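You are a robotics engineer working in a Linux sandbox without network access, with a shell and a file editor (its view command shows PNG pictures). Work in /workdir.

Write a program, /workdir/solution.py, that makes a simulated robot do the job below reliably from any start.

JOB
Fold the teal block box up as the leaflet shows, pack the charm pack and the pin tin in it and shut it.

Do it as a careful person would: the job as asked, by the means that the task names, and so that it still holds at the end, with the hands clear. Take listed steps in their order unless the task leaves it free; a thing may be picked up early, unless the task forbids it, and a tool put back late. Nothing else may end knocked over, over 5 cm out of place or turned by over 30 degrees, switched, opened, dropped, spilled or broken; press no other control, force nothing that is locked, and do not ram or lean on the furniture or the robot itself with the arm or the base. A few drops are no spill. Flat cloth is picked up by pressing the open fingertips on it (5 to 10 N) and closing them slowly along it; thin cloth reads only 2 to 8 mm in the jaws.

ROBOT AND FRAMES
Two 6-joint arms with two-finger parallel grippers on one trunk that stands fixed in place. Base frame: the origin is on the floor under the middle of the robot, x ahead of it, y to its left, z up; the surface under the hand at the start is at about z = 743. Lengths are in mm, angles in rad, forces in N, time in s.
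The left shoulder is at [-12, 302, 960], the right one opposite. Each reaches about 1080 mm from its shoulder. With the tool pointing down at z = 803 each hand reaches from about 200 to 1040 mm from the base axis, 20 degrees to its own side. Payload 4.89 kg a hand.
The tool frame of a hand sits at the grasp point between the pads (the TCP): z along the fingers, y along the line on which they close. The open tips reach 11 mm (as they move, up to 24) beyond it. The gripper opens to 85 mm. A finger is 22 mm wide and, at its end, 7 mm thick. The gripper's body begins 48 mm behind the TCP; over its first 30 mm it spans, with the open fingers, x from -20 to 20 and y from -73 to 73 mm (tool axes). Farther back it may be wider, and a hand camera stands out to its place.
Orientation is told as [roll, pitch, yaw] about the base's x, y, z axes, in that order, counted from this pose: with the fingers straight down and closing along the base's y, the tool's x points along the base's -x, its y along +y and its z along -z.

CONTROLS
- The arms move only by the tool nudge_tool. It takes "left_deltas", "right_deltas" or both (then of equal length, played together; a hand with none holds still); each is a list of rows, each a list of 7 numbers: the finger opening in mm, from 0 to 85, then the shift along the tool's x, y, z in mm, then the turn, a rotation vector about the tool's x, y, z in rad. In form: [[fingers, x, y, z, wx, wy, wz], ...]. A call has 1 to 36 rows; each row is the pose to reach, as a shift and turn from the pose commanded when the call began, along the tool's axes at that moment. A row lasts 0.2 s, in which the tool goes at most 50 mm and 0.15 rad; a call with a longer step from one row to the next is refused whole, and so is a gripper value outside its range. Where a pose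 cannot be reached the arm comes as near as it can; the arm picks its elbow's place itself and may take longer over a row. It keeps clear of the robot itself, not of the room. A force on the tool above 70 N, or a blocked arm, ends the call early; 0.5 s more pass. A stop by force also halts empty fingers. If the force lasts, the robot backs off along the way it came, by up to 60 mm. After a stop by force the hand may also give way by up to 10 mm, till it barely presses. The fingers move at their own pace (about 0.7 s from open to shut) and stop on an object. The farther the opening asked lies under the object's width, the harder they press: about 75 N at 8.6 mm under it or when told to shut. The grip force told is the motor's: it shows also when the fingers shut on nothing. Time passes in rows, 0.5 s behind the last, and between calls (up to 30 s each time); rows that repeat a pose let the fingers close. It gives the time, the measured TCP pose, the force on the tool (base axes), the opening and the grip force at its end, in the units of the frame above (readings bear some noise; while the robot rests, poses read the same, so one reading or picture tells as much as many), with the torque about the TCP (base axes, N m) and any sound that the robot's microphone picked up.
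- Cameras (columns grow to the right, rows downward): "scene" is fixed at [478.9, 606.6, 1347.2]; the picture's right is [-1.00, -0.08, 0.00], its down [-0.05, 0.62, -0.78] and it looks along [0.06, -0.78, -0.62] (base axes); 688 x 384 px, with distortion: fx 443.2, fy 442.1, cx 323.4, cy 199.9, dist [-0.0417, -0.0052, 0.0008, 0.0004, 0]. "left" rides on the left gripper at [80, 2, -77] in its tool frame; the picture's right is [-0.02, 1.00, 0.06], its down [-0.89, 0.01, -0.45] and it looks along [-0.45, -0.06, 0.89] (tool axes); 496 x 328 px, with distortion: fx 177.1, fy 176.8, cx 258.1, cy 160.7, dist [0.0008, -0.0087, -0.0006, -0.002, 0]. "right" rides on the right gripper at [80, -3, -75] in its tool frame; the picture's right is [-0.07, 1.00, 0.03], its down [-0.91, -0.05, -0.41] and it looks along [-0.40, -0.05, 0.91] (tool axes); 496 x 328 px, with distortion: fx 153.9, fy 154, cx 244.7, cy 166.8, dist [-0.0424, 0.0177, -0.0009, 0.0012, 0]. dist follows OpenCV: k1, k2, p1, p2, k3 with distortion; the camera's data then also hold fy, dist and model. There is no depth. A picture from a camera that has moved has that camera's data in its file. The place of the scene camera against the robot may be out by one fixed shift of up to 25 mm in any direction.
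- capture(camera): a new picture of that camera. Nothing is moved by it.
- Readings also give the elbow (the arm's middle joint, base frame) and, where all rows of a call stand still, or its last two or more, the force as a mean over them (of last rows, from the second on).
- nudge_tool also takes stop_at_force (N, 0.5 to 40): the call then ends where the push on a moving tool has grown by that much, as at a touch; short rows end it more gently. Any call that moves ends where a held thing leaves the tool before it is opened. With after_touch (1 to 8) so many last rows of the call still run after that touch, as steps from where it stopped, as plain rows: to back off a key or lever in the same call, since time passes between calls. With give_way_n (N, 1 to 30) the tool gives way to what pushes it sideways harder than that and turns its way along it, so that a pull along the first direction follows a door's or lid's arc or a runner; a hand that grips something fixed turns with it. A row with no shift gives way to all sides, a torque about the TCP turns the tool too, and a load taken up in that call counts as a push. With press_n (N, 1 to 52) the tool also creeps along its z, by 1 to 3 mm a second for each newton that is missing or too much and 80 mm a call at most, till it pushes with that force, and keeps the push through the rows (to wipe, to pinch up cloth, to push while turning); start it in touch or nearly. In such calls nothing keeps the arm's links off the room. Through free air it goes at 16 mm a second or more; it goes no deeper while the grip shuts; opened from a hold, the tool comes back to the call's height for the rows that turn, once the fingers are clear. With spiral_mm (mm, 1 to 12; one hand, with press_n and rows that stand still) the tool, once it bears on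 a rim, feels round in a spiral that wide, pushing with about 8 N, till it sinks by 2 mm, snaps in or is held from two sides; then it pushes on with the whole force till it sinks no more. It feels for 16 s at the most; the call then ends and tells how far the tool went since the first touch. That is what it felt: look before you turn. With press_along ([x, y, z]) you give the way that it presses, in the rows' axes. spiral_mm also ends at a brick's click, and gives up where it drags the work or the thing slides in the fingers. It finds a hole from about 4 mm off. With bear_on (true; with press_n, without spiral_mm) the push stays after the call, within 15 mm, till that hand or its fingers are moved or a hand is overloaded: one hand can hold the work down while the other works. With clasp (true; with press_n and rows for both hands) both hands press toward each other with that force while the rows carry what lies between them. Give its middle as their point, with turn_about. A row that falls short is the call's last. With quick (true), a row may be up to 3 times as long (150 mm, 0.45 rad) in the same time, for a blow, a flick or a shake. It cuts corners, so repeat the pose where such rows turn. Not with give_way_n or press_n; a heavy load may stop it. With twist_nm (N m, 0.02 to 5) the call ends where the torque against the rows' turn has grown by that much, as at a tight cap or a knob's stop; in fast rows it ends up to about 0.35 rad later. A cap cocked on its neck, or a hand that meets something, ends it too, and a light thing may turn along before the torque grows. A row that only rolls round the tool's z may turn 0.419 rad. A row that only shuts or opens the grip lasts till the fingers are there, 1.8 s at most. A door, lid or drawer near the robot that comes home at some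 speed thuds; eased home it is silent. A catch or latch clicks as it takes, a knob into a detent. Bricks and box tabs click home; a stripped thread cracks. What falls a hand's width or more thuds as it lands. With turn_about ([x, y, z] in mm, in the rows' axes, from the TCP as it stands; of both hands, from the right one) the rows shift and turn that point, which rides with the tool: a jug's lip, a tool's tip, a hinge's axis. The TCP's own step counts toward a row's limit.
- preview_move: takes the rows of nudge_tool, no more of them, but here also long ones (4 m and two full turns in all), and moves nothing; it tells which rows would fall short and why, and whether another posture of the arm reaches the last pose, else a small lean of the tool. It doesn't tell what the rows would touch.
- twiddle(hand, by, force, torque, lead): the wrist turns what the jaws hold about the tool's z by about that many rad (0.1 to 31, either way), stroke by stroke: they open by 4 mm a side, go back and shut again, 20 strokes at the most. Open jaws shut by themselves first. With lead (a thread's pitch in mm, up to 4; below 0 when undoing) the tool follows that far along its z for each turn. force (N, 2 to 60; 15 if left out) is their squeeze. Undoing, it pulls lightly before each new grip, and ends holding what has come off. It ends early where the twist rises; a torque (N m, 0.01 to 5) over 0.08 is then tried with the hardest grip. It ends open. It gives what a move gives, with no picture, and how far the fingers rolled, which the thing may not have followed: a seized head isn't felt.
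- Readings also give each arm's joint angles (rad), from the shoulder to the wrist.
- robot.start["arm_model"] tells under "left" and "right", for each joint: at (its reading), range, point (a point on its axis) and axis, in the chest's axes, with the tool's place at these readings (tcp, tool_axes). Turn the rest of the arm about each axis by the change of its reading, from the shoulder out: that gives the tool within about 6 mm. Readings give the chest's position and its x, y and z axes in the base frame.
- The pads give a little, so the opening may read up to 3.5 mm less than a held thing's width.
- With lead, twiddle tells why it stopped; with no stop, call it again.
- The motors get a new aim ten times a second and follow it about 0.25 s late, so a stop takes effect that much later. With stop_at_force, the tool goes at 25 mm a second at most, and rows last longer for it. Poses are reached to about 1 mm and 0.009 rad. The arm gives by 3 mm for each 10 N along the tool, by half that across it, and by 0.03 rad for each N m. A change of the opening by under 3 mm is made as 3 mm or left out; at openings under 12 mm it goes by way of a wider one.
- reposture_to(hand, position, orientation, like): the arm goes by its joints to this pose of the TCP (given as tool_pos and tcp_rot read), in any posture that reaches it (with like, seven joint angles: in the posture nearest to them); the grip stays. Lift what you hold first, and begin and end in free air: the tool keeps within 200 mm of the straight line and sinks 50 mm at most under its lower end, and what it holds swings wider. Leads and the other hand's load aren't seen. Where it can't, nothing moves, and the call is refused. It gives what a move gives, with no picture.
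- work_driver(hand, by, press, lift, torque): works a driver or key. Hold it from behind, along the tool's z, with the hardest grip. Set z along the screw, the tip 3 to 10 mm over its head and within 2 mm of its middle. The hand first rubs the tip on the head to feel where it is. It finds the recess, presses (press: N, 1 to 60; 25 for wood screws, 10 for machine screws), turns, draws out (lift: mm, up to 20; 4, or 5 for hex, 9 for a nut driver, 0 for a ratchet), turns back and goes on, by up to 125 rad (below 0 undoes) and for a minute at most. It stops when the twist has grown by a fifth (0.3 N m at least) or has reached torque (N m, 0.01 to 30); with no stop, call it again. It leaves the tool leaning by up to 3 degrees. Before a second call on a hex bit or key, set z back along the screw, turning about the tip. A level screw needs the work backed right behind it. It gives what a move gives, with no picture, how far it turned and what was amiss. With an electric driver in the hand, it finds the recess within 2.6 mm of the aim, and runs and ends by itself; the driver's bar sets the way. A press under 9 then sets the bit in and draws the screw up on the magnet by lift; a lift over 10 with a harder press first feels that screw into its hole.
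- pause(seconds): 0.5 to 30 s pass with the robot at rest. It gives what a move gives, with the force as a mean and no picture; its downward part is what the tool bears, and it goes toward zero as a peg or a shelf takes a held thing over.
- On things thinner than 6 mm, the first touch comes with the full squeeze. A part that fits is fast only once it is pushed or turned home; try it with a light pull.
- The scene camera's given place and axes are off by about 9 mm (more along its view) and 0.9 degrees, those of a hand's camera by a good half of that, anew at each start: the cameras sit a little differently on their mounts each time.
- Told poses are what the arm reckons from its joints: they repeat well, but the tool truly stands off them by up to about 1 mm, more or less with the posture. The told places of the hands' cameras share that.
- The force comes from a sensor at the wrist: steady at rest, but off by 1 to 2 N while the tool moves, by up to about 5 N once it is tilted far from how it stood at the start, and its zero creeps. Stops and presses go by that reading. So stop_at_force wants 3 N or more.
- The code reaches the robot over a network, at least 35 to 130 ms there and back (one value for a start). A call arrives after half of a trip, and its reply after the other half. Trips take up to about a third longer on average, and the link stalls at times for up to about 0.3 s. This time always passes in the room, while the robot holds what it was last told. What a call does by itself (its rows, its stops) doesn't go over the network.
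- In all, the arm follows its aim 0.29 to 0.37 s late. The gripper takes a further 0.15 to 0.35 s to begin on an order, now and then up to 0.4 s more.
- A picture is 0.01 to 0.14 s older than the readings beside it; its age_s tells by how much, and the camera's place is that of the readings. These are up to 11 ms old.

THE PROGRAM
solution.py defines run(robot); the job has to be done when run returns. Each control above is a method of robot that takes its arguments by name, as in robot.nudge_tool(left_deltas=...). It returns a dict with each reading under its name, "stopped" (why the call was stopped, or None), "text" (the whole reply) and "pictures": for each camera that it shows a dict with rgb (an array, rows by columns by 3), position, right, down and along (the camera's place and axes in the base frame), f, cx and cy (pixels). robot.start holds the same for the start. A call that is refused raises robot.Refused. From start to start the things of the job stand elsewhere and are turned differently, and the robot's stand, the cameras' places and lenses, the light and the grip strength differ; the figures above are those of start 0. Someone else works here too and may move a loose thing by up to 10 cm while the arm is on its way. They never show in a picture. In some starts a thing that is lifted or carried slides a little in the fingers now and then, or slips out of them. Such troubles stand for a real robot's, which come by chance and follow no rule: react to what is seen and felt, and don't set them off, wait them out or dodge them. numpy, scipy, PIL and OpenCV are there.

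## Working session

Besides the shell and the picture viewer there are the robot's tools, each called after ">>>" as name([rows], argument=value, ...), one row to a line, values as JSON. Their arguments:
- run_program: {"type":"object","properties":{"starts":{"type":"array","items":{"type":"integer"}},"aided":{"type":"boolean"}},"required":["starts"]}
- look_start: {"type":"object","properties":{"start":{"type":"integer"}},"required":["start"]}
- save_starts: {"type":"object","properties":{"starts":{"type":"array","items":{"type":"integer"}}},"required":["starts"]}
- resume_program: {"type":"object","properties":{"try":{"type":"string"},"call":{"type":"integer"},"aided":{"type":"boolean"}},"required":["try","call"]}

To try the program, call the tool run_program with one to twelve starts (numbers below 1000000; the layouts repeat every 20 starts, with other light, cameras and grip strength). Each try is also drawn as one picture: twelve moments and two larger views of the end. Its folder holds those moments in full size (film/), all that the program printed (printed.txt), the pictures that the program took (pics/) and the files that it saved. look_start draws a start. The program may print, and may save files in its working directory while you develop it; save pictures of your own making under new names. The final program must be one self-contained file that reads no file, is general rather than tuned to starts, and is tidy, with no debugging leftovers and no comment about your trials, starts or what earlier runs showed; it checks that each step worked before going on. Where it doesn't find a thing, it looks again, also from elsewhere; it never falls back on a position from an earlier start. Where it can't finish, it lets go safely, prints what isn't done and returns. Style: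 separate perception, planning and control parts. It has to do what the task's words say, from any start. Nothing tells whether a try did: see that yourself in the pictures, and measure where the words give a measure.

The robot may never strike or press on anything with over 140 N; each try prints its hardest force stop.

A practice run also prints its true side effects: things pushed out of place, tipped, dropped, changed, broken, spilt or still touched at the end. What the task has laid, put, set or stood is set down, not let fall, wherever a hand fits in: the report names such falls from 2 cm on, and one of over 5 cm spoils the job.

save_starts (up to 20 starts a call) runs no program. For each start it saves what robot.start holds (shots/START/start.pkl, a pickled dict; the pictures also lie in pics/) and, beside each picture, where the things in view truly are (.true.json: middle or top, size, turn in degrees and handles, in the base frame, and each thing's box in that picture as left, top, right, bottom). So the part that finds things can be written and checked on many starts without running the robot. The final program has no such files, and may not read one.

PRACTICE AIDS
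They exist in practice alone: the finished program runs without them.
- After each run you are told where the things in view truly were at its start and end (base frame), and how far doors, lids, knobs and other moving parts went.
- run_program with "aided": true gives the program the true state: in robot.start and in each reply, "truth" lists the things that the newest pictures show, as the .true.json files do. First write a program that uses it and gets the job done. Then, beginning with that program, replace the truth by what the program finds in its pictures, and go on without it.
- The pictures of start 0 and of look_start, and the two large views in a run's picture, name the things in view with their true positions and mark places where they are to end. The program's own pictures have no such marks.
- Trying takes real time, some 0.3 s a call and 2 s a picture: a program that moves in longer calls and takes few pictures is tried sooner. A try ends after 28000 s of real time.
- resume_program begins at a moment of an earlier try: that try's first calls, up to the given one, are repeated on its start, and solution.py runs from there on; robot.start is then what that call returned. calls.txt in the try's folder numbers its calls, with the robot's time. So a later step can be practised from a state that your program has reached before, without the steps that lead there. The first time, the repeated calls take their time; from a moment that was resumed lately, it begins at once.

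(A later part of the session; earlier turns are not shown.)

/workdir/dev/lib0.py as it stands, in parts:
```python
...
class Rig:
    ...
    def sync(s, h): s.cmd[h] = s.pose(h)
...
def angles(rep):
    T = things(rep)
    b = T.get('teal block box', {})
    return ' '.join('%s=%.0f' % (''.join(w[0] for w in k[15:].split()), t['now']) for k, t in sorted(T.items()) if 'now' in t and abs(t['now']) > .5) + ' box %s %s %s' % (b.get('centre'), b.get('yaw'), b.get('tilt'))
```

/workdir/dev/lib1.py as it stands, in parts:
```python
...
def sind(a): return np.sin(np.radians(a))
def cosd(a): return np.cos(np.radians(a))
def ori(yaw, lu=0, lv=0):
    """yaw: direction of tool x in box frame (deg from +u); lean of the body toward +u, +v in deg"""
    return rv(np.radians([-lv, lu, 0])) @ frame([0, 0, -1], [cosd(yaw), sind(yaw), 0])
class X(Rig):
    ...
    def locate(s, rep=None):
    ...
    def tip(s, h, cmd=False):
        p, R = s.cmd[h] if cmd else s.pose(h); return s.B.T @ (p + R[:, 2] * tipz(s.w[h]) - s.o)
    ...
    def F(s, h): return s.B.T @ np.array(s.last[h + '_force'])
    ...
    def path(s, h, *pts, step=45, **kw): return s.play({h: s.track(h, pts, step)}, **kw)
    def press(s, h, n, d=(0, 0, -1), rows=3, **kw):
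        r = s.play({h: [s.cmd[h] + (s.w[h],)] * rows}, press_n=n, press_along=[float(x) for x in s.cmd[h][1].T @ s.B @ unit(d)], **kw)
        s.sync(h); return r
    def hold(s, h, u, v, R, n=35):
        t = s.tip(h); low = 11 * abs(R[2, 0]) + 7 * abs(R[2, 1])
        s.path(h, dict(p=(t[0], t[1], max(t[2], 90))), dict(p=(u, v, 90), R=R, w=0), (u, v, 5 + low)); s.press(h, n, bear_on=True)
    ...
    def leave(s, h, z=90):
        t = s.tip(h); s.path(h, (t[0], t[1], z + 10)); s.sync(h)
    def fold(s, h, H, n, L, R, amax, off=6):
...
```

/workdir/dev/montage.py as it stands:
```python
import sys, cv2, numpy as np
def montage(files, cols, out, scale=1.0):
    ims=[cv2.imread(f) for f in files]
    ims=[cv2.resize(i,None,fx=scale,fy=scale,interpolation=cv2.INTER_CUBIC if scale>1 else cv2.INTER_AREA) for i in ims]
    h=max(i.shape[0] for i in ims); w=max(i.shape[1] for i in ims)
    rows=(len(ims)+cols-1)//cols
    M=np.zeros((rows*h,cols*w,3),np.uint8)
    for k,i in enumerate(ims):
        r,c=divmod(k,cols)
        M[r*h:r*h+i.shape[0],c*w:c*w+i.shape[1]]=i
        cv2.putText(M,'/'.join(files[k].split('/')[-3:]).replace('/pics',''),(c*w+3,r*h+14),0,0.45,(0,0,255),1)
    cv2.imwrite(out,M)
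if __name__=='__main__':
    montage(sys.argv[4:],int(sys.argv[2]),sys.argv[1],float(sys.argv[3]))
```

>>> resume_program(try="028_start2", call=159, aided=true)

```text
start 2: the program ran to its end; ended at 340 s after 7 calls; force stops 0; side effects: kit lid is still touched; picture: runs/029_start2/film.png
truly, at the start (base frame, mm): teal block box middle [627.0, 39.0, 746.0], turned 6.0 degrees; charm pack middle [602.0, -243.0, 754.0], turned -57.0 degrees; teal block box inside top [627.0, 41.0, 748.0], turned 6.0 degrees; pin tin middle [761.0, -264.0, 756.0], turned 27.0 degrees; teal block box left back ear middle [507.0, 139.0, 746.0], turned to 0.0 degrees (shut 90.0, open 0.0); teal block box back wall middle [614.0, 152.0, 746.0], turned to -0.0 degrees (shut 90.0, open 0.0); teal block box left side middle [520.0, 27.0, 746.0], turned to -0.0 degrees (shut 90.0, open 0.0); teal block box left lid wing middle [505.0, 252.0, 746.0], turned to 0.0 degrees (shut 90.0, open 0.0); teal block box lid middle [602.0, 259.0, 746.0], turned to 0.0 degrees (shut 90.0, open 0.0); purple-edged project board middle [629.0, 41.0, 740.0], turned -85.0 degrees; teal block box right back ear middle [722.0, 163.0, 746.0], turned to 0.0 degrees (shut 90.0, open 0.0); teal block box right lid wing middle [699.0, 274.0, 746.0], turned to 0.0 degrees (shut 90.0, open 0.0); teal block box right side middle [735.0, 52.0, 746.0], turned to -0.0 degrees (shut 90.0, open 0.0); teal block box left front ear middle [532.0, -84.0, 746.0], turned to -0.0 degrees (shut 90.0, open 0.0); teal block box lid flap middle [591.0, 362.0, 746.0], turned to 0.0 degrees (shut 90.0, open 0.0); teal block box front wall middle [640.0, -73.0, 746.0], turned to -0.0 degrees (shut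 90.0, open 0.0)
truly, at the end (base frame, mm): teal block box middle [624.0, 8.0, 746.0], turned 5.0 degrees; charm pack middle [603.0, -243.0, 754.0], turned -57.0 degrees; teal block box inside top [624.0, 10.0, 748.0], turned 5.0 degrees; pin tin middle [762.0, -264.0, 756.0], turned 27.0 degrees; teal block box lid flap middle [630.0, -67.0, 795.0], turned to 92.0 degrees (shut 90.0, open 0.0); teal block box wall top middle [631.0, -75.0, 799.0], turned to 86.3 degrees (shut 90.0, open 0.0); teal block box lid middle [624.0, 15.0, 808.0], turned to 86.1 degrees (shut 90.0, open 0.0); teal block box front wall middle [631.0, -79.0, 773.0], turned to 89.5 degrees (shut 90.0, open 0.0); teal block box inner wall middle [631.0, -72.0, 773.0], turned to 92.9 degrees (shut 90.0, open 0.0); teal block box right front ear middle [683.0, -71.0, 773.0], turned to 89.6 degrees (shut 90.0, open 0.0); teal block box left front ear middle [579.0, -79.0, 773.0], turned to 89.6 degrees (shut 90.0, open 0.0); teal block box left lid wing middle [548.0, 4.0, 788.0], turned to 91.8 degrees (shut 90.0, open 0.0); teal block box right lid wing middle [700.0, 16.0, 788.0], turned to 92.0 degrees (shut 90.0, open 0.0); teal block box left side middle [543.0, 1.0, 773.0], turned to 89.5 degrees (shut 90.0, open 0.0); teal block box right side middle [706.0, 14.0, 773.0], turned to 89.5 degrees (shut 90.0, open 0.0); purple-edged project board middle [631.0, 41.0, 740.0], turned -85.0 degrees
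truly, parts that move: teal block box left back ear turns from 90 (shut) to 0 (open) degrees: 0 at the start, 0 to 88.1 on the way, 88.1 at the end; teal block box back wall turns from 90 (shut) to 0 (open) degrees: -0 at the start, -0 to 90.5 on the way, 90.5 at the end; teal block box left side turns from 90 (shut) to 0 (open) degrees: -0 at the start, -0 to 89.5 on the way, 89.5 at the end; teal block box left lid wing turns from 90 (shut) to 0 (open) degrees: 0 at the start, 0 to 91.8 on the way, 91.8 at the end; teal block box lid turns from 90 (shut) to 0 (open) degrees: 0 at the start, -0.7 to 91.9 on the way, 86.1 at the end; teal block box right back ear turns from 90 (shut) to 0 (open) degrees: 0 at the start, 0 to 91.4 on the way, 91.4 at the end; teal block box right lid wing turns from 90 (shut) to 0 (open) degrees: 0 at the start, 0 to 92 on the way, 92 at the end; teal block box right side turns from 90 (shut) to 0 (open) degrees: -0 at the start, -0 to 89.5 on the way, 89.5 at the end
down [-55.9  54.4] [0.4 9. ] llw=92 ls=90 l=92 lf=92 wt=86 box [624.0, 8.0, 746.0] 5.0 0 
down [-55.8  54.3] [ 1.2 17.6] llw=92 ls=90 l=92 lf=92 wt=86 box [624.0, 8.0, 746.0] 5.0 0 
down [-55.9  54.2] [ 1.8 24.1] llw=92 ls=90 l=92 lf=92 wt=86 box [624.0, 8.0, 746.0] 5.0 0 
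up [-55.7  58.9] [-0.3  0.5] llw=92 ls=90 l=90 lf=92 wt=86 box [624.0, 8.0, 746.0] 5.0 0 
up [-55.9  64.6] [-0.3  0.8] llw=92 ls=90 l=88 lf=92 wt=86 box [624.0, 8.0, 746.0] 5.0 0 
up [-56.5  74.8] [-0.5  0.5] llw=92 ls=90 l=86 lf=92 wt=86 box [624.0, 8.0, 746.0] 5.0 0 
later [-56.5  74.7] [-0.5  0.5] llw=92 ls=90 l=86 lf=92 wt=86 box [624.0, 8.0, 746.0] 5.0 0
```

```bash
cd /workdir
cat > dev/e24.py <<'EOF'
def run(robot):
    g = X(robot); h = 'left'
    def rep(tag, h): print(tag, g.tip(h)[1:], g.F(h)[1:], ' '.join(a for a in angles(g.last).split(' ') if a[:2] not in ('fw', 'iw') and 'fe' not in a), g.last.get('heard', ''))
    g.rep = lambda tag, h: rep(tag, h) if tag in ('max', 'rest') else None
    g.path('left', (0, 300, 110))
    g.hold('right', 0, 165, ori(-90, 0, -20), 30)
    g.fold('left', (0, 302.7), (0, 1), 44, ori(180), 100)
    g.fold('left', (-77, 250), (-1, 0), 43, ori(90), 130)
    g.fold('left', (77, 250), (1, 0), 43, ori(90), 130)
    robot.capture(camera='left'); g.leave('right')
    g.path('right', dict(p=(0, -20, 95), R=ori(-90, 0, -30)), (0, -10, 14)); g.press('right', 30, bear_on=True)
    for sg in (-1, 1): g.path(h, dict(p=(sg * 35, 115, 90), R=ori(90, 0, 15)), (sg * 35, 115, 30), (sg * 40, 85, 30), (sg * 55, 65, 30), (sg * 40, 85, 30), (sg * 35, 110, 30), (sg * 35, 110, 90), step=15)
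    def G(a):
        f = min(a - 20, 45); r = 215.5
        return dict(p=(0, 86.5 + r * cosd(a) - 18 * sind(f), 1.5 + r * sind(a) + 18 * cosd(f)), R=ori(180, 0, -f))
    g.path(h, dict(G(0), p=(0, 330, 80), w=50)); robot.capture(camera='left')
    g.path(h, dict(G(0), w=50), dict(G(0), w=0)); rep('pinch', h)
    g.path(h, *[G(a) for a in range(10, 81, 10)]); rep('lift', h)
    g.path(h, *[G(a) for a in range(70, 29, -10)]); rep('back', h)
    g.path(h, dict(G(30), w=50)); t = g.tip(h); g.path(h, t + (0, -5, 45)); rep('rest', h)
    g.leave('right'); robot.capture(camera='right')
    RF = ori(-90, 0, -30)
    def CI(v, z): return np.array([0, v, z]) + RF[:, 0] * 11
    g.path('right', dict(p=CI(-100, 100), R=RF)); g.locate(); g.path('right', CI(-100, 46), CI(-91, 46))
    R = ori(90, 0, 25)
    def T(b, l, s=135):
        a = b + l; H = np.array([0, 86.5 + 53.1 * cosd(b), 1.5 + 53.1 * sind(b)]); d = np.array([0, cosd(a), sind(a)]); n = np.array([0, sind(a), -cosd(a)])
        if a < 65: return H + 164.5 * d + R[:, 0] * 11 + R[:, 2] * (164.5 - s)
        return H + s * d + n * (1.5 + 11 * abs(n @ R[:, 0]))
    g.path(h, dict(p=(0, 335, 200), R=R, w=0), (0, 325, 25), T(15, 0), T(25, 2), T(35, 5), T(45, 10), step=15); rep('45', h)
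    for b, l in ((60, 18), (75, 27), (88, 40), (90, 50), (90, 58), (90, 64), (90, 70)):
        g.path(h, T(b - 6 * (b < 90), l - 4), T(b, l), step=10, stop_at_force=25 if l > 30 else None); rep('%d/%d' % (b, l), h)
        if l == 27: robot.capture(camera='left')
    robot.capture(camera='left'); robot.capture(camera='scene')
EOF
cat dev/lib0.py dev/lib1.py dev/e24.py > solution.py
```

```text
(no output)
```

>>> resume_program(try="017_start2", call=96, aided=true)

```text
start 2: the program ran to its end; ended at 300 s after 54 calls; force stops 0; side effects: kit front is still touched; kit lid is still touched; picture: runs/030_start2/film.png
truly, at the start (base frame, mm): teal block box middle [627.0, 39.0, 746.0], turned 6.0 degrees; charm pack middle [602.0, -243.0, 754.0], turned -57.0 degrees; teal block box inside top [627.0, 41.0, 748.0], turned 6.0 degrees; pin tin middle [761.0, -264.0, 756.0], turned 27.0 degrees; teal block box left back ear middle [507.0, 139.0, 746.0], turned to 0.0 degrees (shut 90.0, open 0.0); teal block box back wall middle [614.0, 152.0, 746.0], turned to -0.0 degrees (shut 90.0, open 0.0); teal block box left side middle [520.0, 27.0, 746.0], turned to -0.0 degrees (shut 90.0, open 0.0); teal block box left lid wing middle [505.0, 252.0, 746.0], turned to 0.0 degrees (shut 90.0, open 0.0); teal block box lid middle [602.0, 259.0, 746.0], turned to 0.0 degrees (shut 90.0, open 0.0); purple-edged project board middle [629.0, 41.0, 740.0], turned -85.0 degrees; teal block box right back ear middle [722.0, 163.0, 746.0], turned to 0.0 degrees (shut 90.0, open 0.0); teal block box right lid wing middle [699.0, 274.0, 746.0], turned to 0.0 degrees (shut 90.0, open 0.0); teal block box right side middle [735.0, 52.0, 746.0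], turned to -0.0 degrees (shut 90.0, open 0.0); teal block box left front ear middle [532.0, -84.0, 746.0], turned to -0.0 degrees (shut 90.0, open 0.0); teal block box lid flap middle [591.0, 362.0, 746.0], turned to 0.0 degrees (shut 90.0, open 0.0); teal block box front wall middle [640.0, -73.0, 746.0], turned to -0.0 degrees (shut 90.0, open 0.0)
truly, at the end (base frame, mm): teal block box middle [623.0, 4.0, 753.0], turned 4.0 degrees; charm pack middle [603.0, -243.0, 754.0], turned -57.0 degrees; teal block box wall top middle [629.0, -83.0, 800.0], turned to 74.0 degrees (shut 90.0, open 0.0); teal block box front wall middle [629.0, -84.0, 773.0], turned to 89.7 degrees (shut 90.0, open 0.0); teal block box lid flap middle [630.0, -88.0, 843.0], turned to 55.0 degrees (shut 90.0, open 0.0); teal block box inner wall middle [629.0, -77.0, 775.0], turned to 105.0 degrees (shut 90.0, open 0.0); teal block box lid middle [623.0, 7.0, 834.0], turned to 68.8 degrees (shut 90.0, open 0.0); teal block box right lid wing middle [720.0, 11.0, 835.0], turned to 0.1 degrees (shut 90.0, open 0.0); teal block box left lid wing middle [526.0, -4.0, 830.0], turned to 14.3 degrees (shut 90.0, open 0.0); teal block box right side middle [705.0, 8.0, 779.0], turned to 88.7 degrees (shut 90.0, open 0.0); teal block box left side middle [541.0, -4.0, 779.0], turned to 88.3 degrees (shut 90.0, open 0.0); teal block box back wall middle [617.0, 88.0, 786.0], turned to 90.9 degrees (shut 90.0, open 0.0); purple-edged project board middle [631.0, 41.0, 740.0], turned -85.0 degrees; block box leaflet middle [921.0, 97.0, 868.0], turned -86.0 degrees
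truly, parts that move: teal block box left back ear turns from 90 (shut) to 0 (open) degrees: 0 at the start, 0 to 110.6 on the way, 103.2 at the end; teal block box back wall turns from 90 (shut) to 0 (open) degrees: -0 at the start, -0.1 to 91.2 on the way, 90.9 at the end; teal block box left side turns from 90 (shut) to 0 (open) degrees: -0 at the start, -0 to 89.1 on the way, 88.3 at the end; teal block box left lid wing turns from 90 (shut) to 0 (open) degrees: 0 at the start, 0 to 122.7 on the way, 14.3 at the end; teal block box lid turns from 90 (shut) to 0 (open) degrees: 0 at the start, -0.6 to 68.8 on the way, 68.8 at the end; teal block box right back ear turns from 90 (shut) to 0 (open) degrees: 0 at the start, 0 to 111.4 on the way, 103.6 at the end; teal block box right lid wing turns from 90 (shut) to 0 (open) degrees: 0 at the start, 0 to 1.1 on the way, 0.1 at the end; teal block box right side turns from 90 (shut) to 0 (open) degrees: -0 at the start, -0 to 89.1 on the way, 88.7 at the end
STOP stopped in row 7 (left hand): the force on the tool changed by as much as w
max [304.5  36.3] [ 1.8 -1.1] lbe=77 ls=89 lf=105 rbe=81 rs=89 wt=86 box [622.0, 2.0, 746.0] 4.0 0 
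rest [338.5  89.5] [ 0.4 -0.2] lbe=77 ls=89 lf=56 rbe=81 rs=89 wt=86 box [622.0, 2.0, 746.0] 4.0 0 
STOP stopped in row 7 (left hand): the force on the tool changed by as much as w
max [250.1  29. ] [-0.4  3. ] lbe=77 llw=123 ls=89 lf=56 rbe=81 rs=89 wt=86 box [622.0, 3.0, 746.0] 4.0 0 
rest [250.1  90. ] [0.4 0.3] lbe=77 llw=62 ls=89 lf=56 rbe=81 rs=89 wt=86 box [622.0, 3.0, 746.0] 4.0 0 
STOP stopped in row 7 (left hand): the force on the tool changed by as much as w
max [250.6  29.2] [0.3 0.6] lbe=77 llw=62 ls=89 lf=56 rbe=81 rs=89 wt=86 box [623.0, 3.0, 746.0] 4.0 0 
rest [250.2  90.6] [-0.6 -0.2] lbe=77 llw=62 ls=89 lf=56 rbe=81 rs=89 wt=86 box [623.0, 3.0, 746.0] 4.0 0 
pinch [309.6  18.1] [2.1 0.3] lbe=88 ls=89 lf=70 rbe=92 rs=89 wt=86 box [623.0, 3.0, 746.0] 4.0 0 
lift [111.8 227.2] [ 1.1 -3.2] bw=72 lbe=88 ls=89 l=10 lf=52 rs=89 wt=86 box [624.0, 4.0, 746.0] 4.0 0 
back [271.2 128.8] [3.8 2.2] lbe=88 ls=89 l=3 lf=70 rbe=91 rs=89 wt=86 box [624.0, 4.0, 746.0] 4.0 0 
rest [265.7 171.9] [ 0.1 -0.7] bw=23 lbe=88 ls=89 lf=56 rbe=91 rs=89 wt=86 box [624.0, 4.0, 746.0] 4.0 0 
45 [216.8 142.5] [0.3 0. ] llw=62 ls=89 l=4 lf=56 rs=89 wt=86 box [624.0, 2.0, 747.0] 4.0 0 
60/18 [154.2 177.2] [0.4 0.5] llw=62 ls=89 l=7 lf=56 rs=89 wt=86 box [624.0, 2.0, 747.0] 4.0 1 
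75/27 [ 83.6 187.9] [1.4 1.1] llw=62 ls=89 l=8 lf=56 rs=89 wt=86 box [624.0, 3.0, 748.0] 4.0 1 
88/40 [ 11.4 166.3] [1.  0.8] bw=90 lbe=90 llw=62 ls=89 l=34 lf=56 rbe=91 rs=89 wt=86 box [623.0, 4.0, 751.0] 4.0 3 
90/50 [-10.9 153.3] [ 7.7 15.2] bw=91 lbe=101 llw=58 ls=88 l=43 lf=56 rbe=101 rs=89 wt=82 box [624.0, 4.0, 754.0] 4.0 5 
90/58 [-25.6 130.2] [1.5 1.9] bw=91 lbe=111 llw=32 ls=88 l=55 lf=56 rbe=111 rs=89 wt=74 box [622.0, 5.0, 753.0] 4.0 5 
90/64 [-32.5 116.6] [1.6 2.1] bw=91 lbe=107 llw=22 ls=88 l=62 lf=56 rbe=107 rs=89 wt=74 box [623.0, 5.0, 754.0] 4.0 5 
90/70 [-38.2 104.2] [1.3 1.9] bw=91 lbe=104 llw=14 ls=88 l=69 lf=55 rbe=104 rs=89 wt=74 box [623.0, 4.0, 753.0] 4.0 4
```

```bash
cd /workdir && ls runs/030_start2/pics/*.png runs/030_start2/film; python dev/montage.py dev/m1.png 3 1.0 $(ls runs/030_start2/pics/*left.png) $(ls runs/030_start2/pics/*right.png) $(ls runs/030_start2/pics/*scene.png)
```

```text
runs/030_start2/pics/159_left.png
runs/030_start2/pics/167_left.png
runs/030_start2/pics/175_right.png
runs/030_start2/pics/183_left.png
runs/030_start2/pics/190_left.png
runs/030_start2/pics/191_scene.png

runs/030_start2/film:
00_184s.png
01_194s.png
02_207s.png
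03_221s.png
04_234s.png
05_253s.png
06_253s.png
07_266s.png
08_284s.png
09_300s.png
10_300s.png
11_300s.png
```

View /workdir/dev/m1.png

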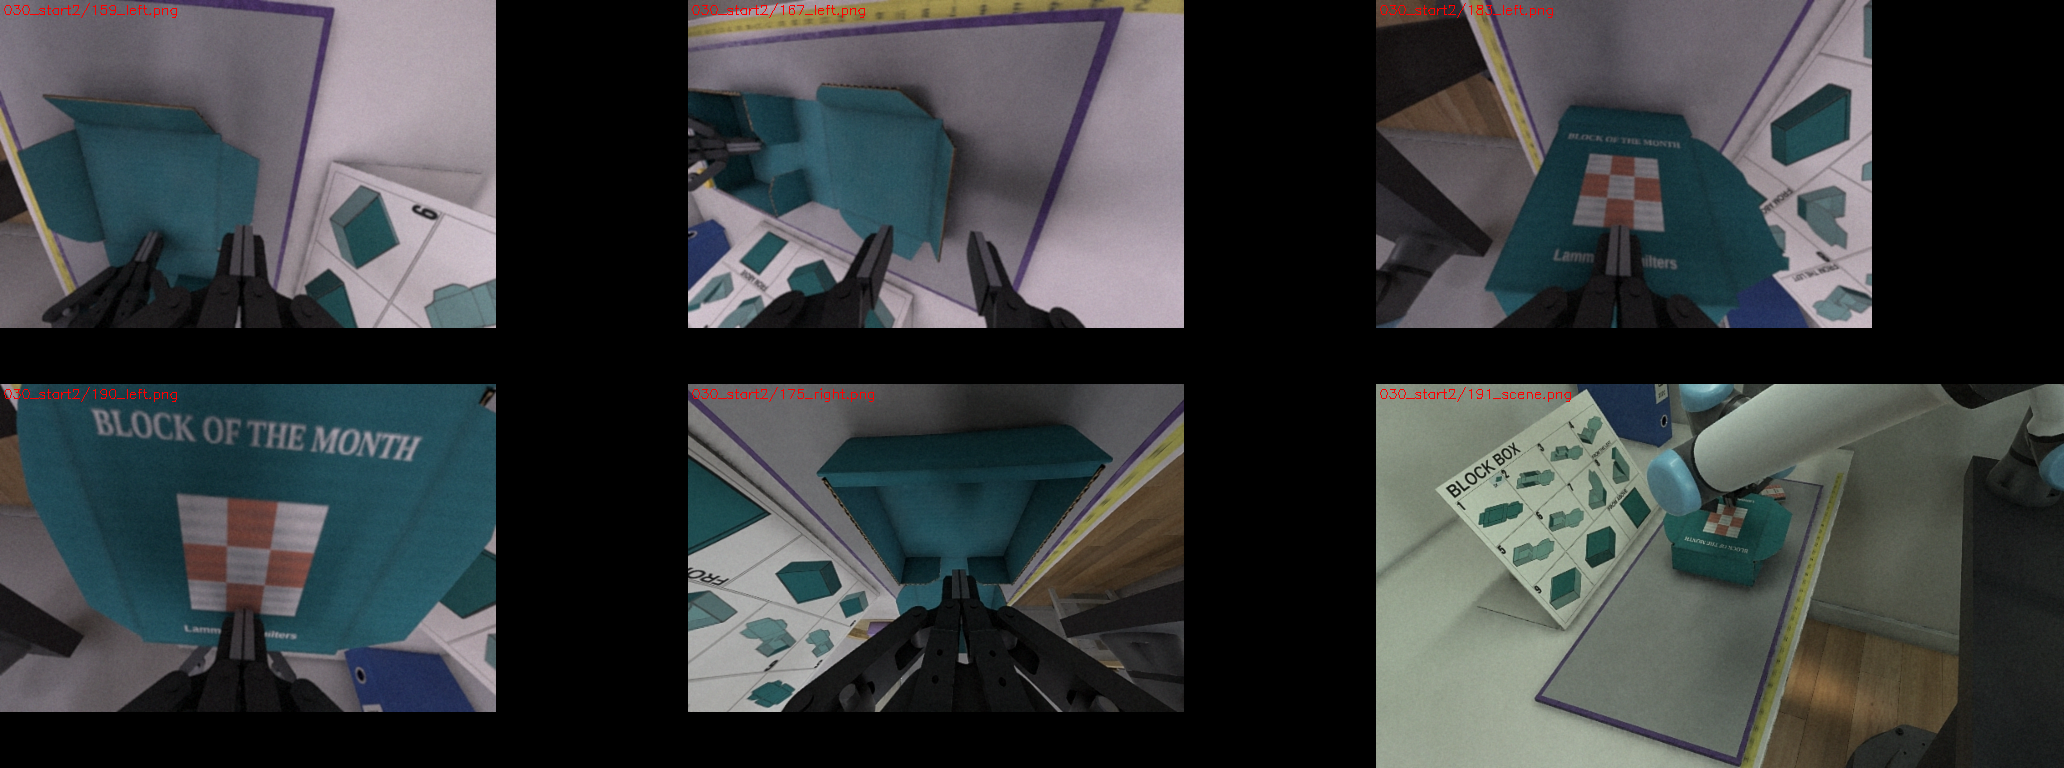

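```bash
cd /workdir
cat > dev/e25.py <<'EOF'
def run(robot):
    g = X(robot); h = 'left'
    def rep(tag, h): print(tag, g.tip(h), g.F(h), ' '.join(a for a in angles(g.last).split(' ') if a[:2] not in ('fw', 'iw', 'ls', 'rs') and 'fe' not in a), g.last.get('heard', ''))
    g.rep = lambda tag, h: rep(tag, h) if tag in ('lift', 'rest') or 'push' in tag else None
    g.path('left', (0, 300, 110))
    g.hold('right', 0, 165, ori(-90, 0, -20), 30)
    g.fold('left', (-77, 250), (-1, 0), 43, ori(90), 185)
    g.fold('left', (77, 250), (1, 0), 43, ori(90), 185)
    g.fold('left', (0, 302.7), (0, 1), 44, ori(180), 95)
    robot.capture(camera='left'); g.leave('right')
    g.path('right', dict(p=(0, -20, 95), R=ori(-90, 0, -30)), (0, -10, 14)); g.press('right', 30, bear_on=True)
    for sg in (-1, 1): g.path(h, dict(p=(sg * 35, 115, 90), R=ori(90, 0, 15)), (sg * 35, 115, 30), (sg * 40, 85, 30), (sg * 55, 65, 30), (sg * 40, 85, 30), (sg * 35, 110, 30), (sg * 35, 110, 90), step=15)
    def G(a):
        f = min(a - 20, 45); r = 215.5
        return dict(p=(0, 86.5 + r * cosd(a) - 18 * sind(f), 1.5 + r * sind(a) + 18 * cosd(f)), R=ori(180, 0, -f))
    g.path(h, dict(G(0), p=(0, 330, 80), w=50)); robot.capture(camera='left')
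    g.path(h, dict(G(0), w=50), dict(G(0), w=0))
    g.path(h, *[G(a) for a in range(10, 81, 10)])
    g.path(h, *[G(a) for a in range(70, 29, -10)])
    g.path(h, dict(G(30), w=50)); t = g.tip(h); g.path(h, t + (0, -5, 45)); rep('rest', h)
    g.leave('right'); robot.capture(camera='right')
    RF = ori(-90, 0, -30)
    def CI(v, z): return np.array([0, v, z]) + RF[:, 0] * 11
    g.path('right', dict(p=CI(-100, 100), R=RF)); g.locate(); g.path('right', CI(-100, 46), CI(-90, 46))
    R = ori(90, 0, 25)
    def T(b, l, s=135):
        a = b + l; H = np.array([0, 86.5 + 53.1 * cosd(b), 1.5 + 53.1 * sind(b)]); d = np.array([0, cosd(a), sind(a)]); n = np.array([0, sind(a), -cosd(a)])
        if a < 65: return H + 164.5 * d + R[:, 0] * 11 + R[:, 2] * (164.5 - s)
        return H + s * d + n * (1.5 + 11 * abs(n @ R[:, 0]))
    g.path(h, dict(p=(0, 335, 200), R=R, w=0), (0, 325, 25), T(15, 0), T(25, 2), T(35, 5), T(45, 10), T(60, 18), T(75, 27), T(88, 40), T(90, 50), step=15); rep('50', h)
    g.path('right', CI(-130, 46), CI(-130, 110))
    g.path(h, T(90, 60), T(90, 69), step=8); robot.capture(camera='left'); robot.capture(camera='right'); robot.capture(camera='scene'); g.last = robot.pause(seconds=.5); rep('69', h); g.locate()
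    def Q(l, f, r=32):
        a = 90 + l; H = np.array([0, 86.5 + 163.1 * cosd(a), 54.6 + 163.1 * sind(a)]); a += f
        return H + r * np.array([0, cosd(a), sind(a)]) + 1.5 * np.array([0, sind(a), -cosd(a)]) + RF[:, 0] * 11
    g.path('right', Q(66, 45), Q(69, 64), step=6); rep('take', 'right')
    RB = ori(90, 0, 10)
    def CB(v, z): return np.array([0, v, z]) + RB[:, 0] * 11
    g.path(h, T(90, 55), dict(p=CB(125, 100), R=RB), CB(125, 45)); rep('Boff', h)
    g.path(h, CB(88, 45), step=5); rep('back', h)
    for l, f in ((70, 80), (71, 95), (72, 108), (75, 108), (79, 104)):
        g.path('right', Q(l, f), step=3); rep('%d/%d' % (l, f), 'right')
    robot.capture(camera='right')
EOF
cat dev/lib0.py dev/lib1.py dev/e25.py > solution.py
```

```text
(no output)
```

>>> resume_program(try="017_start2", call=96, aided=true)

```text
start 2: the program ran to its end; ended at 304 s after 56 calls; force stops 0; side effects: kit front is still touched; kit roll is still touched; kit back is still touched; kit flap is still touched; picture: runs/031_start2/film.png
truly, at the start (base frame, mm): teal block box middle [627.0, 39.0, 746.0], turned 6.0 degrees; charm pack middle [602.0, -243.0, 754.0], turned -57.0 degrees; teal block box inside top [627.0, 41.0, 748.0], turned 6.0 degrees; pin tin middle [761.0, -264.0, 756.0], turned 27.0 degrees; teal block box left back ear middle [507.0, 139.0, 746.0], turned to 0.0 degrees (shut 90.0, open 0.0); teal block box back wall middle [614.0, 152.0, 746.0], turned to -0.0 degrees (shut 90.0, open 0.0); teal block box left side middle [520.0, 27.0, 746.0], turned to -0.0 degrees (shut 90.0, open 0.0); teal block box left lid wing middle [505.0, 252.0, 746.0], turned to 0.0 degrees (shut 90.0, open 0.0); teal block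 box lid middle [602.0, 259.0, 746.0], turned to 0.0 degrees (shut 90.0, open 0.0); purple-edged project board middle [629.0, 41.0, 740.0], turned -85.0 degrees; teal block box right back ear middle [722.0, 163.0, 746.0], turned to 0.0 degrees (shut 90.0, open 0.0); teal block box right lid wing middle [699.0, 274.0, 746.0], turned to 0.0 degrees (shut 90.0, open 0.0); teal block box right side middle [735.0, 52.0, 746.0], turned to -0.0 degrees (shut 90.0, open 0.0); teal block box left front ear middle [532.0, -84.0, 746.0], turned to -0.0 degrees (shut 90.0, open 0.0); teal block box lid flap middle [591.0, 362.0, 746.0], turned to 0.0 degrees (shut 90.0, open 0.0); teal block box front wall middle [640.0, -73.0, 746.0], turned to -0.0 degrees (shut 90.0, open 0.0)
truly, at the end (base frame, mm): teal block box middle [624.0, 5.0, 747.0], turned 5.0 degrees; teal block box lid flap middle [631.0, -65.0, 817.0], turned to 106.2 degrees (shut 90.0, open 0.0); teal block box wall top middle [632.0, -78.0, 799.0], turned to 86.4 degrees (shut 90.0, open 0.0); teal block box back wall middle [616.0, 91.0, 774.0], turned to 89.8 degrees (shut 90.0, open 0.0); teal block box front wall middle [632.0, -82.0, 773.0], turned to 89.4 degrees (shut 90.0, open 0.0); teal block box lid middle [623.0, 12.0, 820.0], turned to 76.1 degrees (shut 90.0, open 0.0); purple-edged project board middle [631.0, 41.0, 740.0], turned -85.0 degrees; teal block box right lid wing middle [700.0, 11.0, 800.0], turned to 92.2 degrees (shut 90.0, open 0.0); teal block box left lid wing middle [548.0, -3.0, 800.0], turned to 91.8 degrees (shut 90.0, open 0.0); teal block box right side middle [706.0, 13.0, 773.0], turned to 89.0 degrees (shut 90.0, open 0.0); teal block box left side middle [542.0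, -3.0, 773.0], turned to 89.1 degrees (shut 90.0, open 0.0); block box leaflet middle [921.0, 97.0, 868.0], turned -86.0 degrees
truly, parts that move: teal block box left back ear turns from 90 (shut) to 0 (open) degrees: 0 at the start, 0 to 90 on the way, 90 at the end; teal block box back wall turns from 90 (shut) to 0 (open) degrees: -0 at the start, -0.1 to 90.5 on the way, 89.8 at the end; teal block box left side turns from 90 (shut) to 0 (open) degrees: -0 at the start, -0 to 89.1 on the way, 89.1 at the end; teal block box left lid wing turns from 90 (shut) to 0 (open) degrees: 0 at the start, 0 to 172 on the way, 91.8 at the end; teal block box lid turns from 90 (shut) to 0 (open) degrees: 0 at the start, 0 to 76.1 on the way, 76.1 at the end; teal block box right back ear turns from 90 (shut) to 0 (open) degrees: 0 at the start, 0 to 91.5 on the way, 91.4 at the end; teal block box right lid wing turns from 90 (shut) to 0 (open) degrees: 0 at the start, 0 to 172 on the way, 92.2 at the end; teal block box right side turns from 90 (shut) to 0 (open) degrees: -0 at the start, -0 to 89.1 on the way, 89 at the end
STOP stopped in row 7 (left hand): the force on the tool changed by as much as w
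push 1 [-124.9  250.2   -0.2] [-14.3   2.1   5.4] lbe=77 rbe=81 wt=86 box [621.0, 3.0, 746.0] 4.0 0 
lift [-115.   250.6   25.3] [-16.3   4.1   5.3] lbe=77 llw=36 rbe=81 wt=86 box [622.0, 3.0, 746.0] 4.0 0 
rest [-113.   249.3   89.9] [ 0.1 -0.1 -0.9] lbe=77 llw=92 rbe=81 wt=86 box [622.0, 3.0, 746.0] 4.0 0 
STOP stopped in row 7 (left hand): the force on the tool changed by as much as w
push 0 [128.1 251.2   1.5] [22.2 -0.1  1.1] lbe=77 llw=92 rbe=81 rlw=2 wt=86 box [623.0, 3.0, 746.0] 4.0 0 
lift [115.1 251.4  30.6] [15.8  2.5  7.9] lbe=77 llw=92 rbe=81 rlw=44 wt=86 box [623.0, 3.0, 746.0] 5.0 0 
rest [112.4 250.7  90.2] [ 0.4 -0.1 -0.6] lbe=77 llw=92 rbe=81 rlw=92 wt=86 box [624.0, 3.0, 746.0] 5.0 0 
STOP stopped in row 7 (left hand): the force on the tool changed by as much as w
push 0 [  0. 353.  -0.] [-2.1 15.8  2.3] lbe=77 llw=92 rbe=81 rlw=92 wt=86 box [624.0, 3.0, 746.0] 5.0 0 
lift [  0.2 340.6  29.6] [-0.7 13.6  8.1] lbe=77 llw=92 lf=42 rbe=81 rlw=92 wt=86 box [624.0, 3.0, 746.0] 5.0 0 
rest [ -0.4 338.6  90.2] [ 0.8  0.3 -0.2] lbe=77 llw=92 lf=55 rbe=81 rlw=92 wt=86 box [624.0, 3.0, 746.0] 5.0 0 
rest [ -0.3 264.2 171.5] [0.7 0.3 0.1] bw=23 lbe=88 lf=55 rbe=91 wt=86 box [625.0, 4.0, 746.0] 5.0 0 
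50 [ -0.1 -14.4 143.8] [1.8 0.4 1.1] bw=90 llw=92 l=48 lf=55 rlw=92 wt=86 box [624.0, 6.0, 754.0] 5.0 6 
69 [  0.1 -39.2 104.3] [1.6 0.1 1.8] bw=90 llw=92 l=69 lf=55 rlw=92 wt=86 box [624.0, 5.0, 746.0] 5.0 0 
take [   0.4 -100.    86.2] [ 0.5 -0.7  0.2] bw=90 llw=92 l=70 lf=59 rlw=92 wt=86 box [624.0, 5.0, 746.0] 5.0 0 
Boff [ -1.  134.9  42.3] [0.9 0.4 0.5] bw=90 llw=92 l=70 lf=60 rlw=92 wt=86 box [624.0, 5.0, 746.0] 5.0 0 
back [-0.8 98.6 42.3] [0.9 1.1 0. ] bw=90 llw=92 l=70 lf=60 rlw=92 wt=86 box [624.0, 5.0, 746.0] 5.0 0 
70/80 [  0.4 -93.5  77.5] [ 0.1 -1.3 -0.2] bw=90 llw=92 l=70 lf=79 rlw=92 wt=86 box [624.0, 5.0, 746.0] 5.0 0 
71/95 [  0.5 -87.2  71.1] [ 1.4 -2.8  0.2] bw=90 llw=92 l=72 lf=93 rlw=92 wt=86 box [624.0, 5.0, 746.0] 5.0 0 
72/108 [ -0.  -80.   66.9] [-0.1 -3.1  0.2] bw=90 llw=92 l=73 lf=107 rlw=92 wt=86 box [624.0, 5.0, 746.0] 5.0 0 
75/108 [  0.1 -80.7  59. ] [ 0.1 -1.8  0. ] bw=90 llw=92 l=76 lf=107 rlw=92 wt=86 box [624.0, 5.0, 746.0] 5.0 0 
79/104 [  0.5 -81.7  58.3] [-6.   1.3 25.1] bw=90 llw=92 l=76 lf=106 rlw=92 wt=86 box [624.0, 5.0, 747.0] 5.0 0
```

```bash
cd /workdir && tail -2 runs/031_start2/calls.txt; cat > dev/e26.py <<'EOF'
def run(robot):
    g = X(robot); h = 'left'; g.w = {'left': 0, 'right': 0}
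    def rep(tag, h): print(tag, g.tip(h)[1:], g.F(h)[1:], ' '.join(a for a in angles(g.last).split(' ') if a[:2] not in ('fw', 'iw', 'ls', 'rs') and 'fe' not in a), g.last.get('heard', ''))
    g.path('right', (0, -81, 60), step=3); g.sync('right'); rep('ease', 'right')
    R = ori(90, 0, 20)
    g.path(h, (0, 112, 43), step=4); rep('Boff', h)
    g.path(h, (0, 112, 110), dict(p=(0, -20, 110), R=R), (0, -20, 92)); robot.capture(camera='left'); robot.capture(camera='scene')
    g.path(h, (0, -22, 78), step=4); rep('down', h)
    g.path('right', (0, -130, 66), step=8); rep('Foff', h)
    for z in (70, 62, 55, 50):
        g.path(h, (0, -24, z), step=4); rep('down', h)
    for z in (58, 64, 72, 90, 140):
        g.path(h, (0, -24, z), step=4 if z < 100 else 20); rep('up', h)
    robot.capture(camera='left'); robot.capture(camera='scene'); robot.capture(camera='right'); g.last = robot.pause(seconds=10); rep('later', h)
EOF
cat dev/lib0.py dev/lib1.py dev/e26.py > solution.py
```

```text
151 304.1 s nudge_tool
152 304.1 s capture
```

>>> resume_program(try="031_start2", call=151, aided=true)

```text
start 2: the program ran to its end; ended at 334 s after 20 calls; force stops 0; side effects: none; picture: runs/032_start2/film.png
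truly, at the start (base frame, mm): teal block box middle [627.0, 39.0, 746.0], turned 6.0 degrees; charm pack middle [602.0, -243.0, 754.0], turned -57.0 degrees; teal block box inside top [627.0, 41.0, 748.0], turned 6.0 degrees; pin tin middle [761.0, -264.0, 756.0], turned 27.0 degrees; teal block box left back ear middle [507.0, 139.0, 746.0], turned to 0.0 degrees (shut 90.0, open 0.0); teal block box back wall middle [614.0, 152.0, 746.0], turned to -0.0 degrees (shut 90.0, open 0.0); teal block box left side middle [520.0, 27.0, 746.0], turned to -0.0 degrees (shut 90.0, open 0.0); teal block box left lid wing middle [505.0, 252.0, 746.0], turned to 0.0 degrees (shut 90.0, open 0.0); teal block box lid middle [602.0, 259.0, 746.0], turned to 0.0 degrees (shut 90.0, open 0.0); purple-edged project board middle [629.0, 41.0, 740.0], turned -85.0 degrees; teal block box right back ear middle [722.0, 163.0, 746.0], turned to 0.0 degrees (shut 90.0, open 0.0); teal block box right lid wing middle [699.0, 274.0, 746.0], turned to 0.0 degrees (shut 90.0, open 0.0); teal block box right side middle [735.0, 52.0, 746.0], turned to -0.0 degrees (shut 90.0, open 0.0); teal block box left front ear middle [532.0, -84.0, 746.0], turned to -0.0 degrees (shut 90.0, open 0.0); teal block box lid flap middle [591.0, 362.0, 746.0], turned to 0.0 degrees (shut 90.0, open 0.0); teal block box front wall middle [640.0, -73.0, 746.0], turned to -0.0 degrees (shut 90.0, open 0.0)
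truly, at the end (base frame, mm): charm pack middle [603.0, -243.0, 754.0], turned -57.0 degrees; pin tin middle [762.0, -264.0, 756.0], turned 27.0 degrees; teal block box wall top middle [632.0, -78.0, 799.0], turned to 86.4 degrees (shut 90.0, open 0.0); teal block box front wall middle [632.0, -81.0, 773.0], turned to 89.5 degrees (shut 90.0, open 0.0); teal block box inner wall middle [632.0, -74.0, 773.0], turned to 92.8 degrees (shut 90.0, open 0.0); teal block box lid middle [624.0, 12.0, 796.0], turned to 94.6 degrees (shut 90.0, open 0.0); teal block box left lid wing middle [548.0, 2.0, 775.0], turned to 91.2 degrees (shut 90.0, open 0.0); teal block box right lid wing middle [700.0, 17.0, 775.0], turned to 91.6 degrees (shut 90.0, open 0.0); teal block box left side middle [543.0, -3.0, 773.0], turned to 89.7 degrees (shut 90.0, open 0.0); teal block box right side middle [705.0, 13.0, 773.0], turned to 89.7 degrees (shut 90.0, open 0.0); teal block box back wall middle [616.0, 92.0, 773.0], turned to 87.8 degrees (shut 90.0, open 0.0); purple-edged project board middle [631.0, 41.0, 740.0], turned -85.0 degrees; block box leaflet middle [921.0, 97.0, 868.0], turned -86.0 degrees
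truly, parts that move: teal block box left back ear turns from 90 (shut) to 0 (open) degrees: 0 at the start, 0 to 89.8 on the way, 89.3 at the end; teal block box back wall turns from 90 (shut) to 0 (open) degrees: -0 at the start, -0.1 to 90.5 on the way, 87.8 at the end; teal block box left side turns from 90 (shut) to 0 (open) degrees: -0 at the start, -0 to 89.7 on the way, 89.7 at the end; teal block box left lid wing turns from 90 (shut) to 0 (open) degrees: 0 at the start, 0 to 172 on the way, 91.2 at the end; teal block box lid turns from 90 (shut) to 0 (open) degrees: 0 at the start, 0 to 94.6 on the way, 94.6 at the end; teal block box right back ear turns from 90 (shut) to 0 (open) degrees: 0 at the start, 0 to 91.5 on the way, 89.3 at the end; teal block box right lid wing turns from 90 (shut) to 0 (open) degrees: 0 at the start, 0 to 172 on the way, 91.6 at the end; teal block box right side turns from 90 (shut) to 0 (open) degrees: -0 at the start, -0 to 89.7 on the way, 89.7 at the end
ease [-81.7  58.5] [ 0.6 20. ] bw=90 lbe=90 llw=92 l=76 lf=106 rbe=91 rlw=92 wt=86 box [624.0, 5.0, 747.0] 5.0 0 
Boff [111.4  42.8] [-0.6  0.4] bw=86 lbe=89 llw=92 l=80 lf=100 rbe=89 rlw=92 wt=86 box [624.0, 5.0, 746.0] 5.0 0 
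down [-22.3  79. ] [0.6 5. ] bw=87 llw=91 l=82 rlw=92 wt=86 box [624.0, 5.0, 746.0] 5.0 0 
Foff [-22.6  77. ] [0.1 1.9] bw=87 llw=91 l=83 rlw=92 wt=86 box [624.0, 5.0, 746.0] 5.0 0 
down [-24.3  69.7] [-0.3  1.7] bw=87 llw=91 l=87 rlw=92 wt=86 box [624.0, 5.0, 746.0] 5.0 0 
down [-24.2  61.9] [-0.9  2.3] bw=88 llw=91 l=91 rlw=92 wt=86 box [624.0, 5.0, 746.0] 5.0 0 
down [-24.5  54.9] [-1.2  3.2] bw=88 llw=91 l=94 rlw=92 wt=86 box [624.0, 5.0, 746.0] 5.0 0 
down [-24.5  54.6] [ 0.2 14.1] bw=88 llw=91 l=95 rlw=92 wt=86 box [624.0, 5.0, 746.0] 5.0 0 
up [-24.4  57. ] [-0.7  0.6] bw=88 llw=91 l=95 rlw=92 wt=86 box [624.0, 5.0, 746.0] 5.0 0 
up [-24.6  62.7] [-0.1 -0.4] bw=88 llw=91 l=95 rlw=92 wt=86 box [624.0, 5.0, 746.0] 5.0 0 
up [-24.5  71.2] [-0.3 -0.2] bw=88 llw=91 l=95 rlw=92 wt=86 box [624.0, 5.0, 746.0] 5.0 0 
up [-24.4  89.1] [-0.2 -0.1] bw=88 llw=91 l=95 rlw=92 wt=86 box [624.0, 5.0, 746.0] 5.0 0 
up [-24.5 139.3] [-0.5 -0.2] bw=88 llw=91 l=95 rlw=92 wt=86 box [624.0, 5.0, 746.0] 5.0 0 
later [-24.5 139. ] [-0.4 -0.2] bw=88 llw=91 l=95 rlw=92 wt=86 box None None None
```

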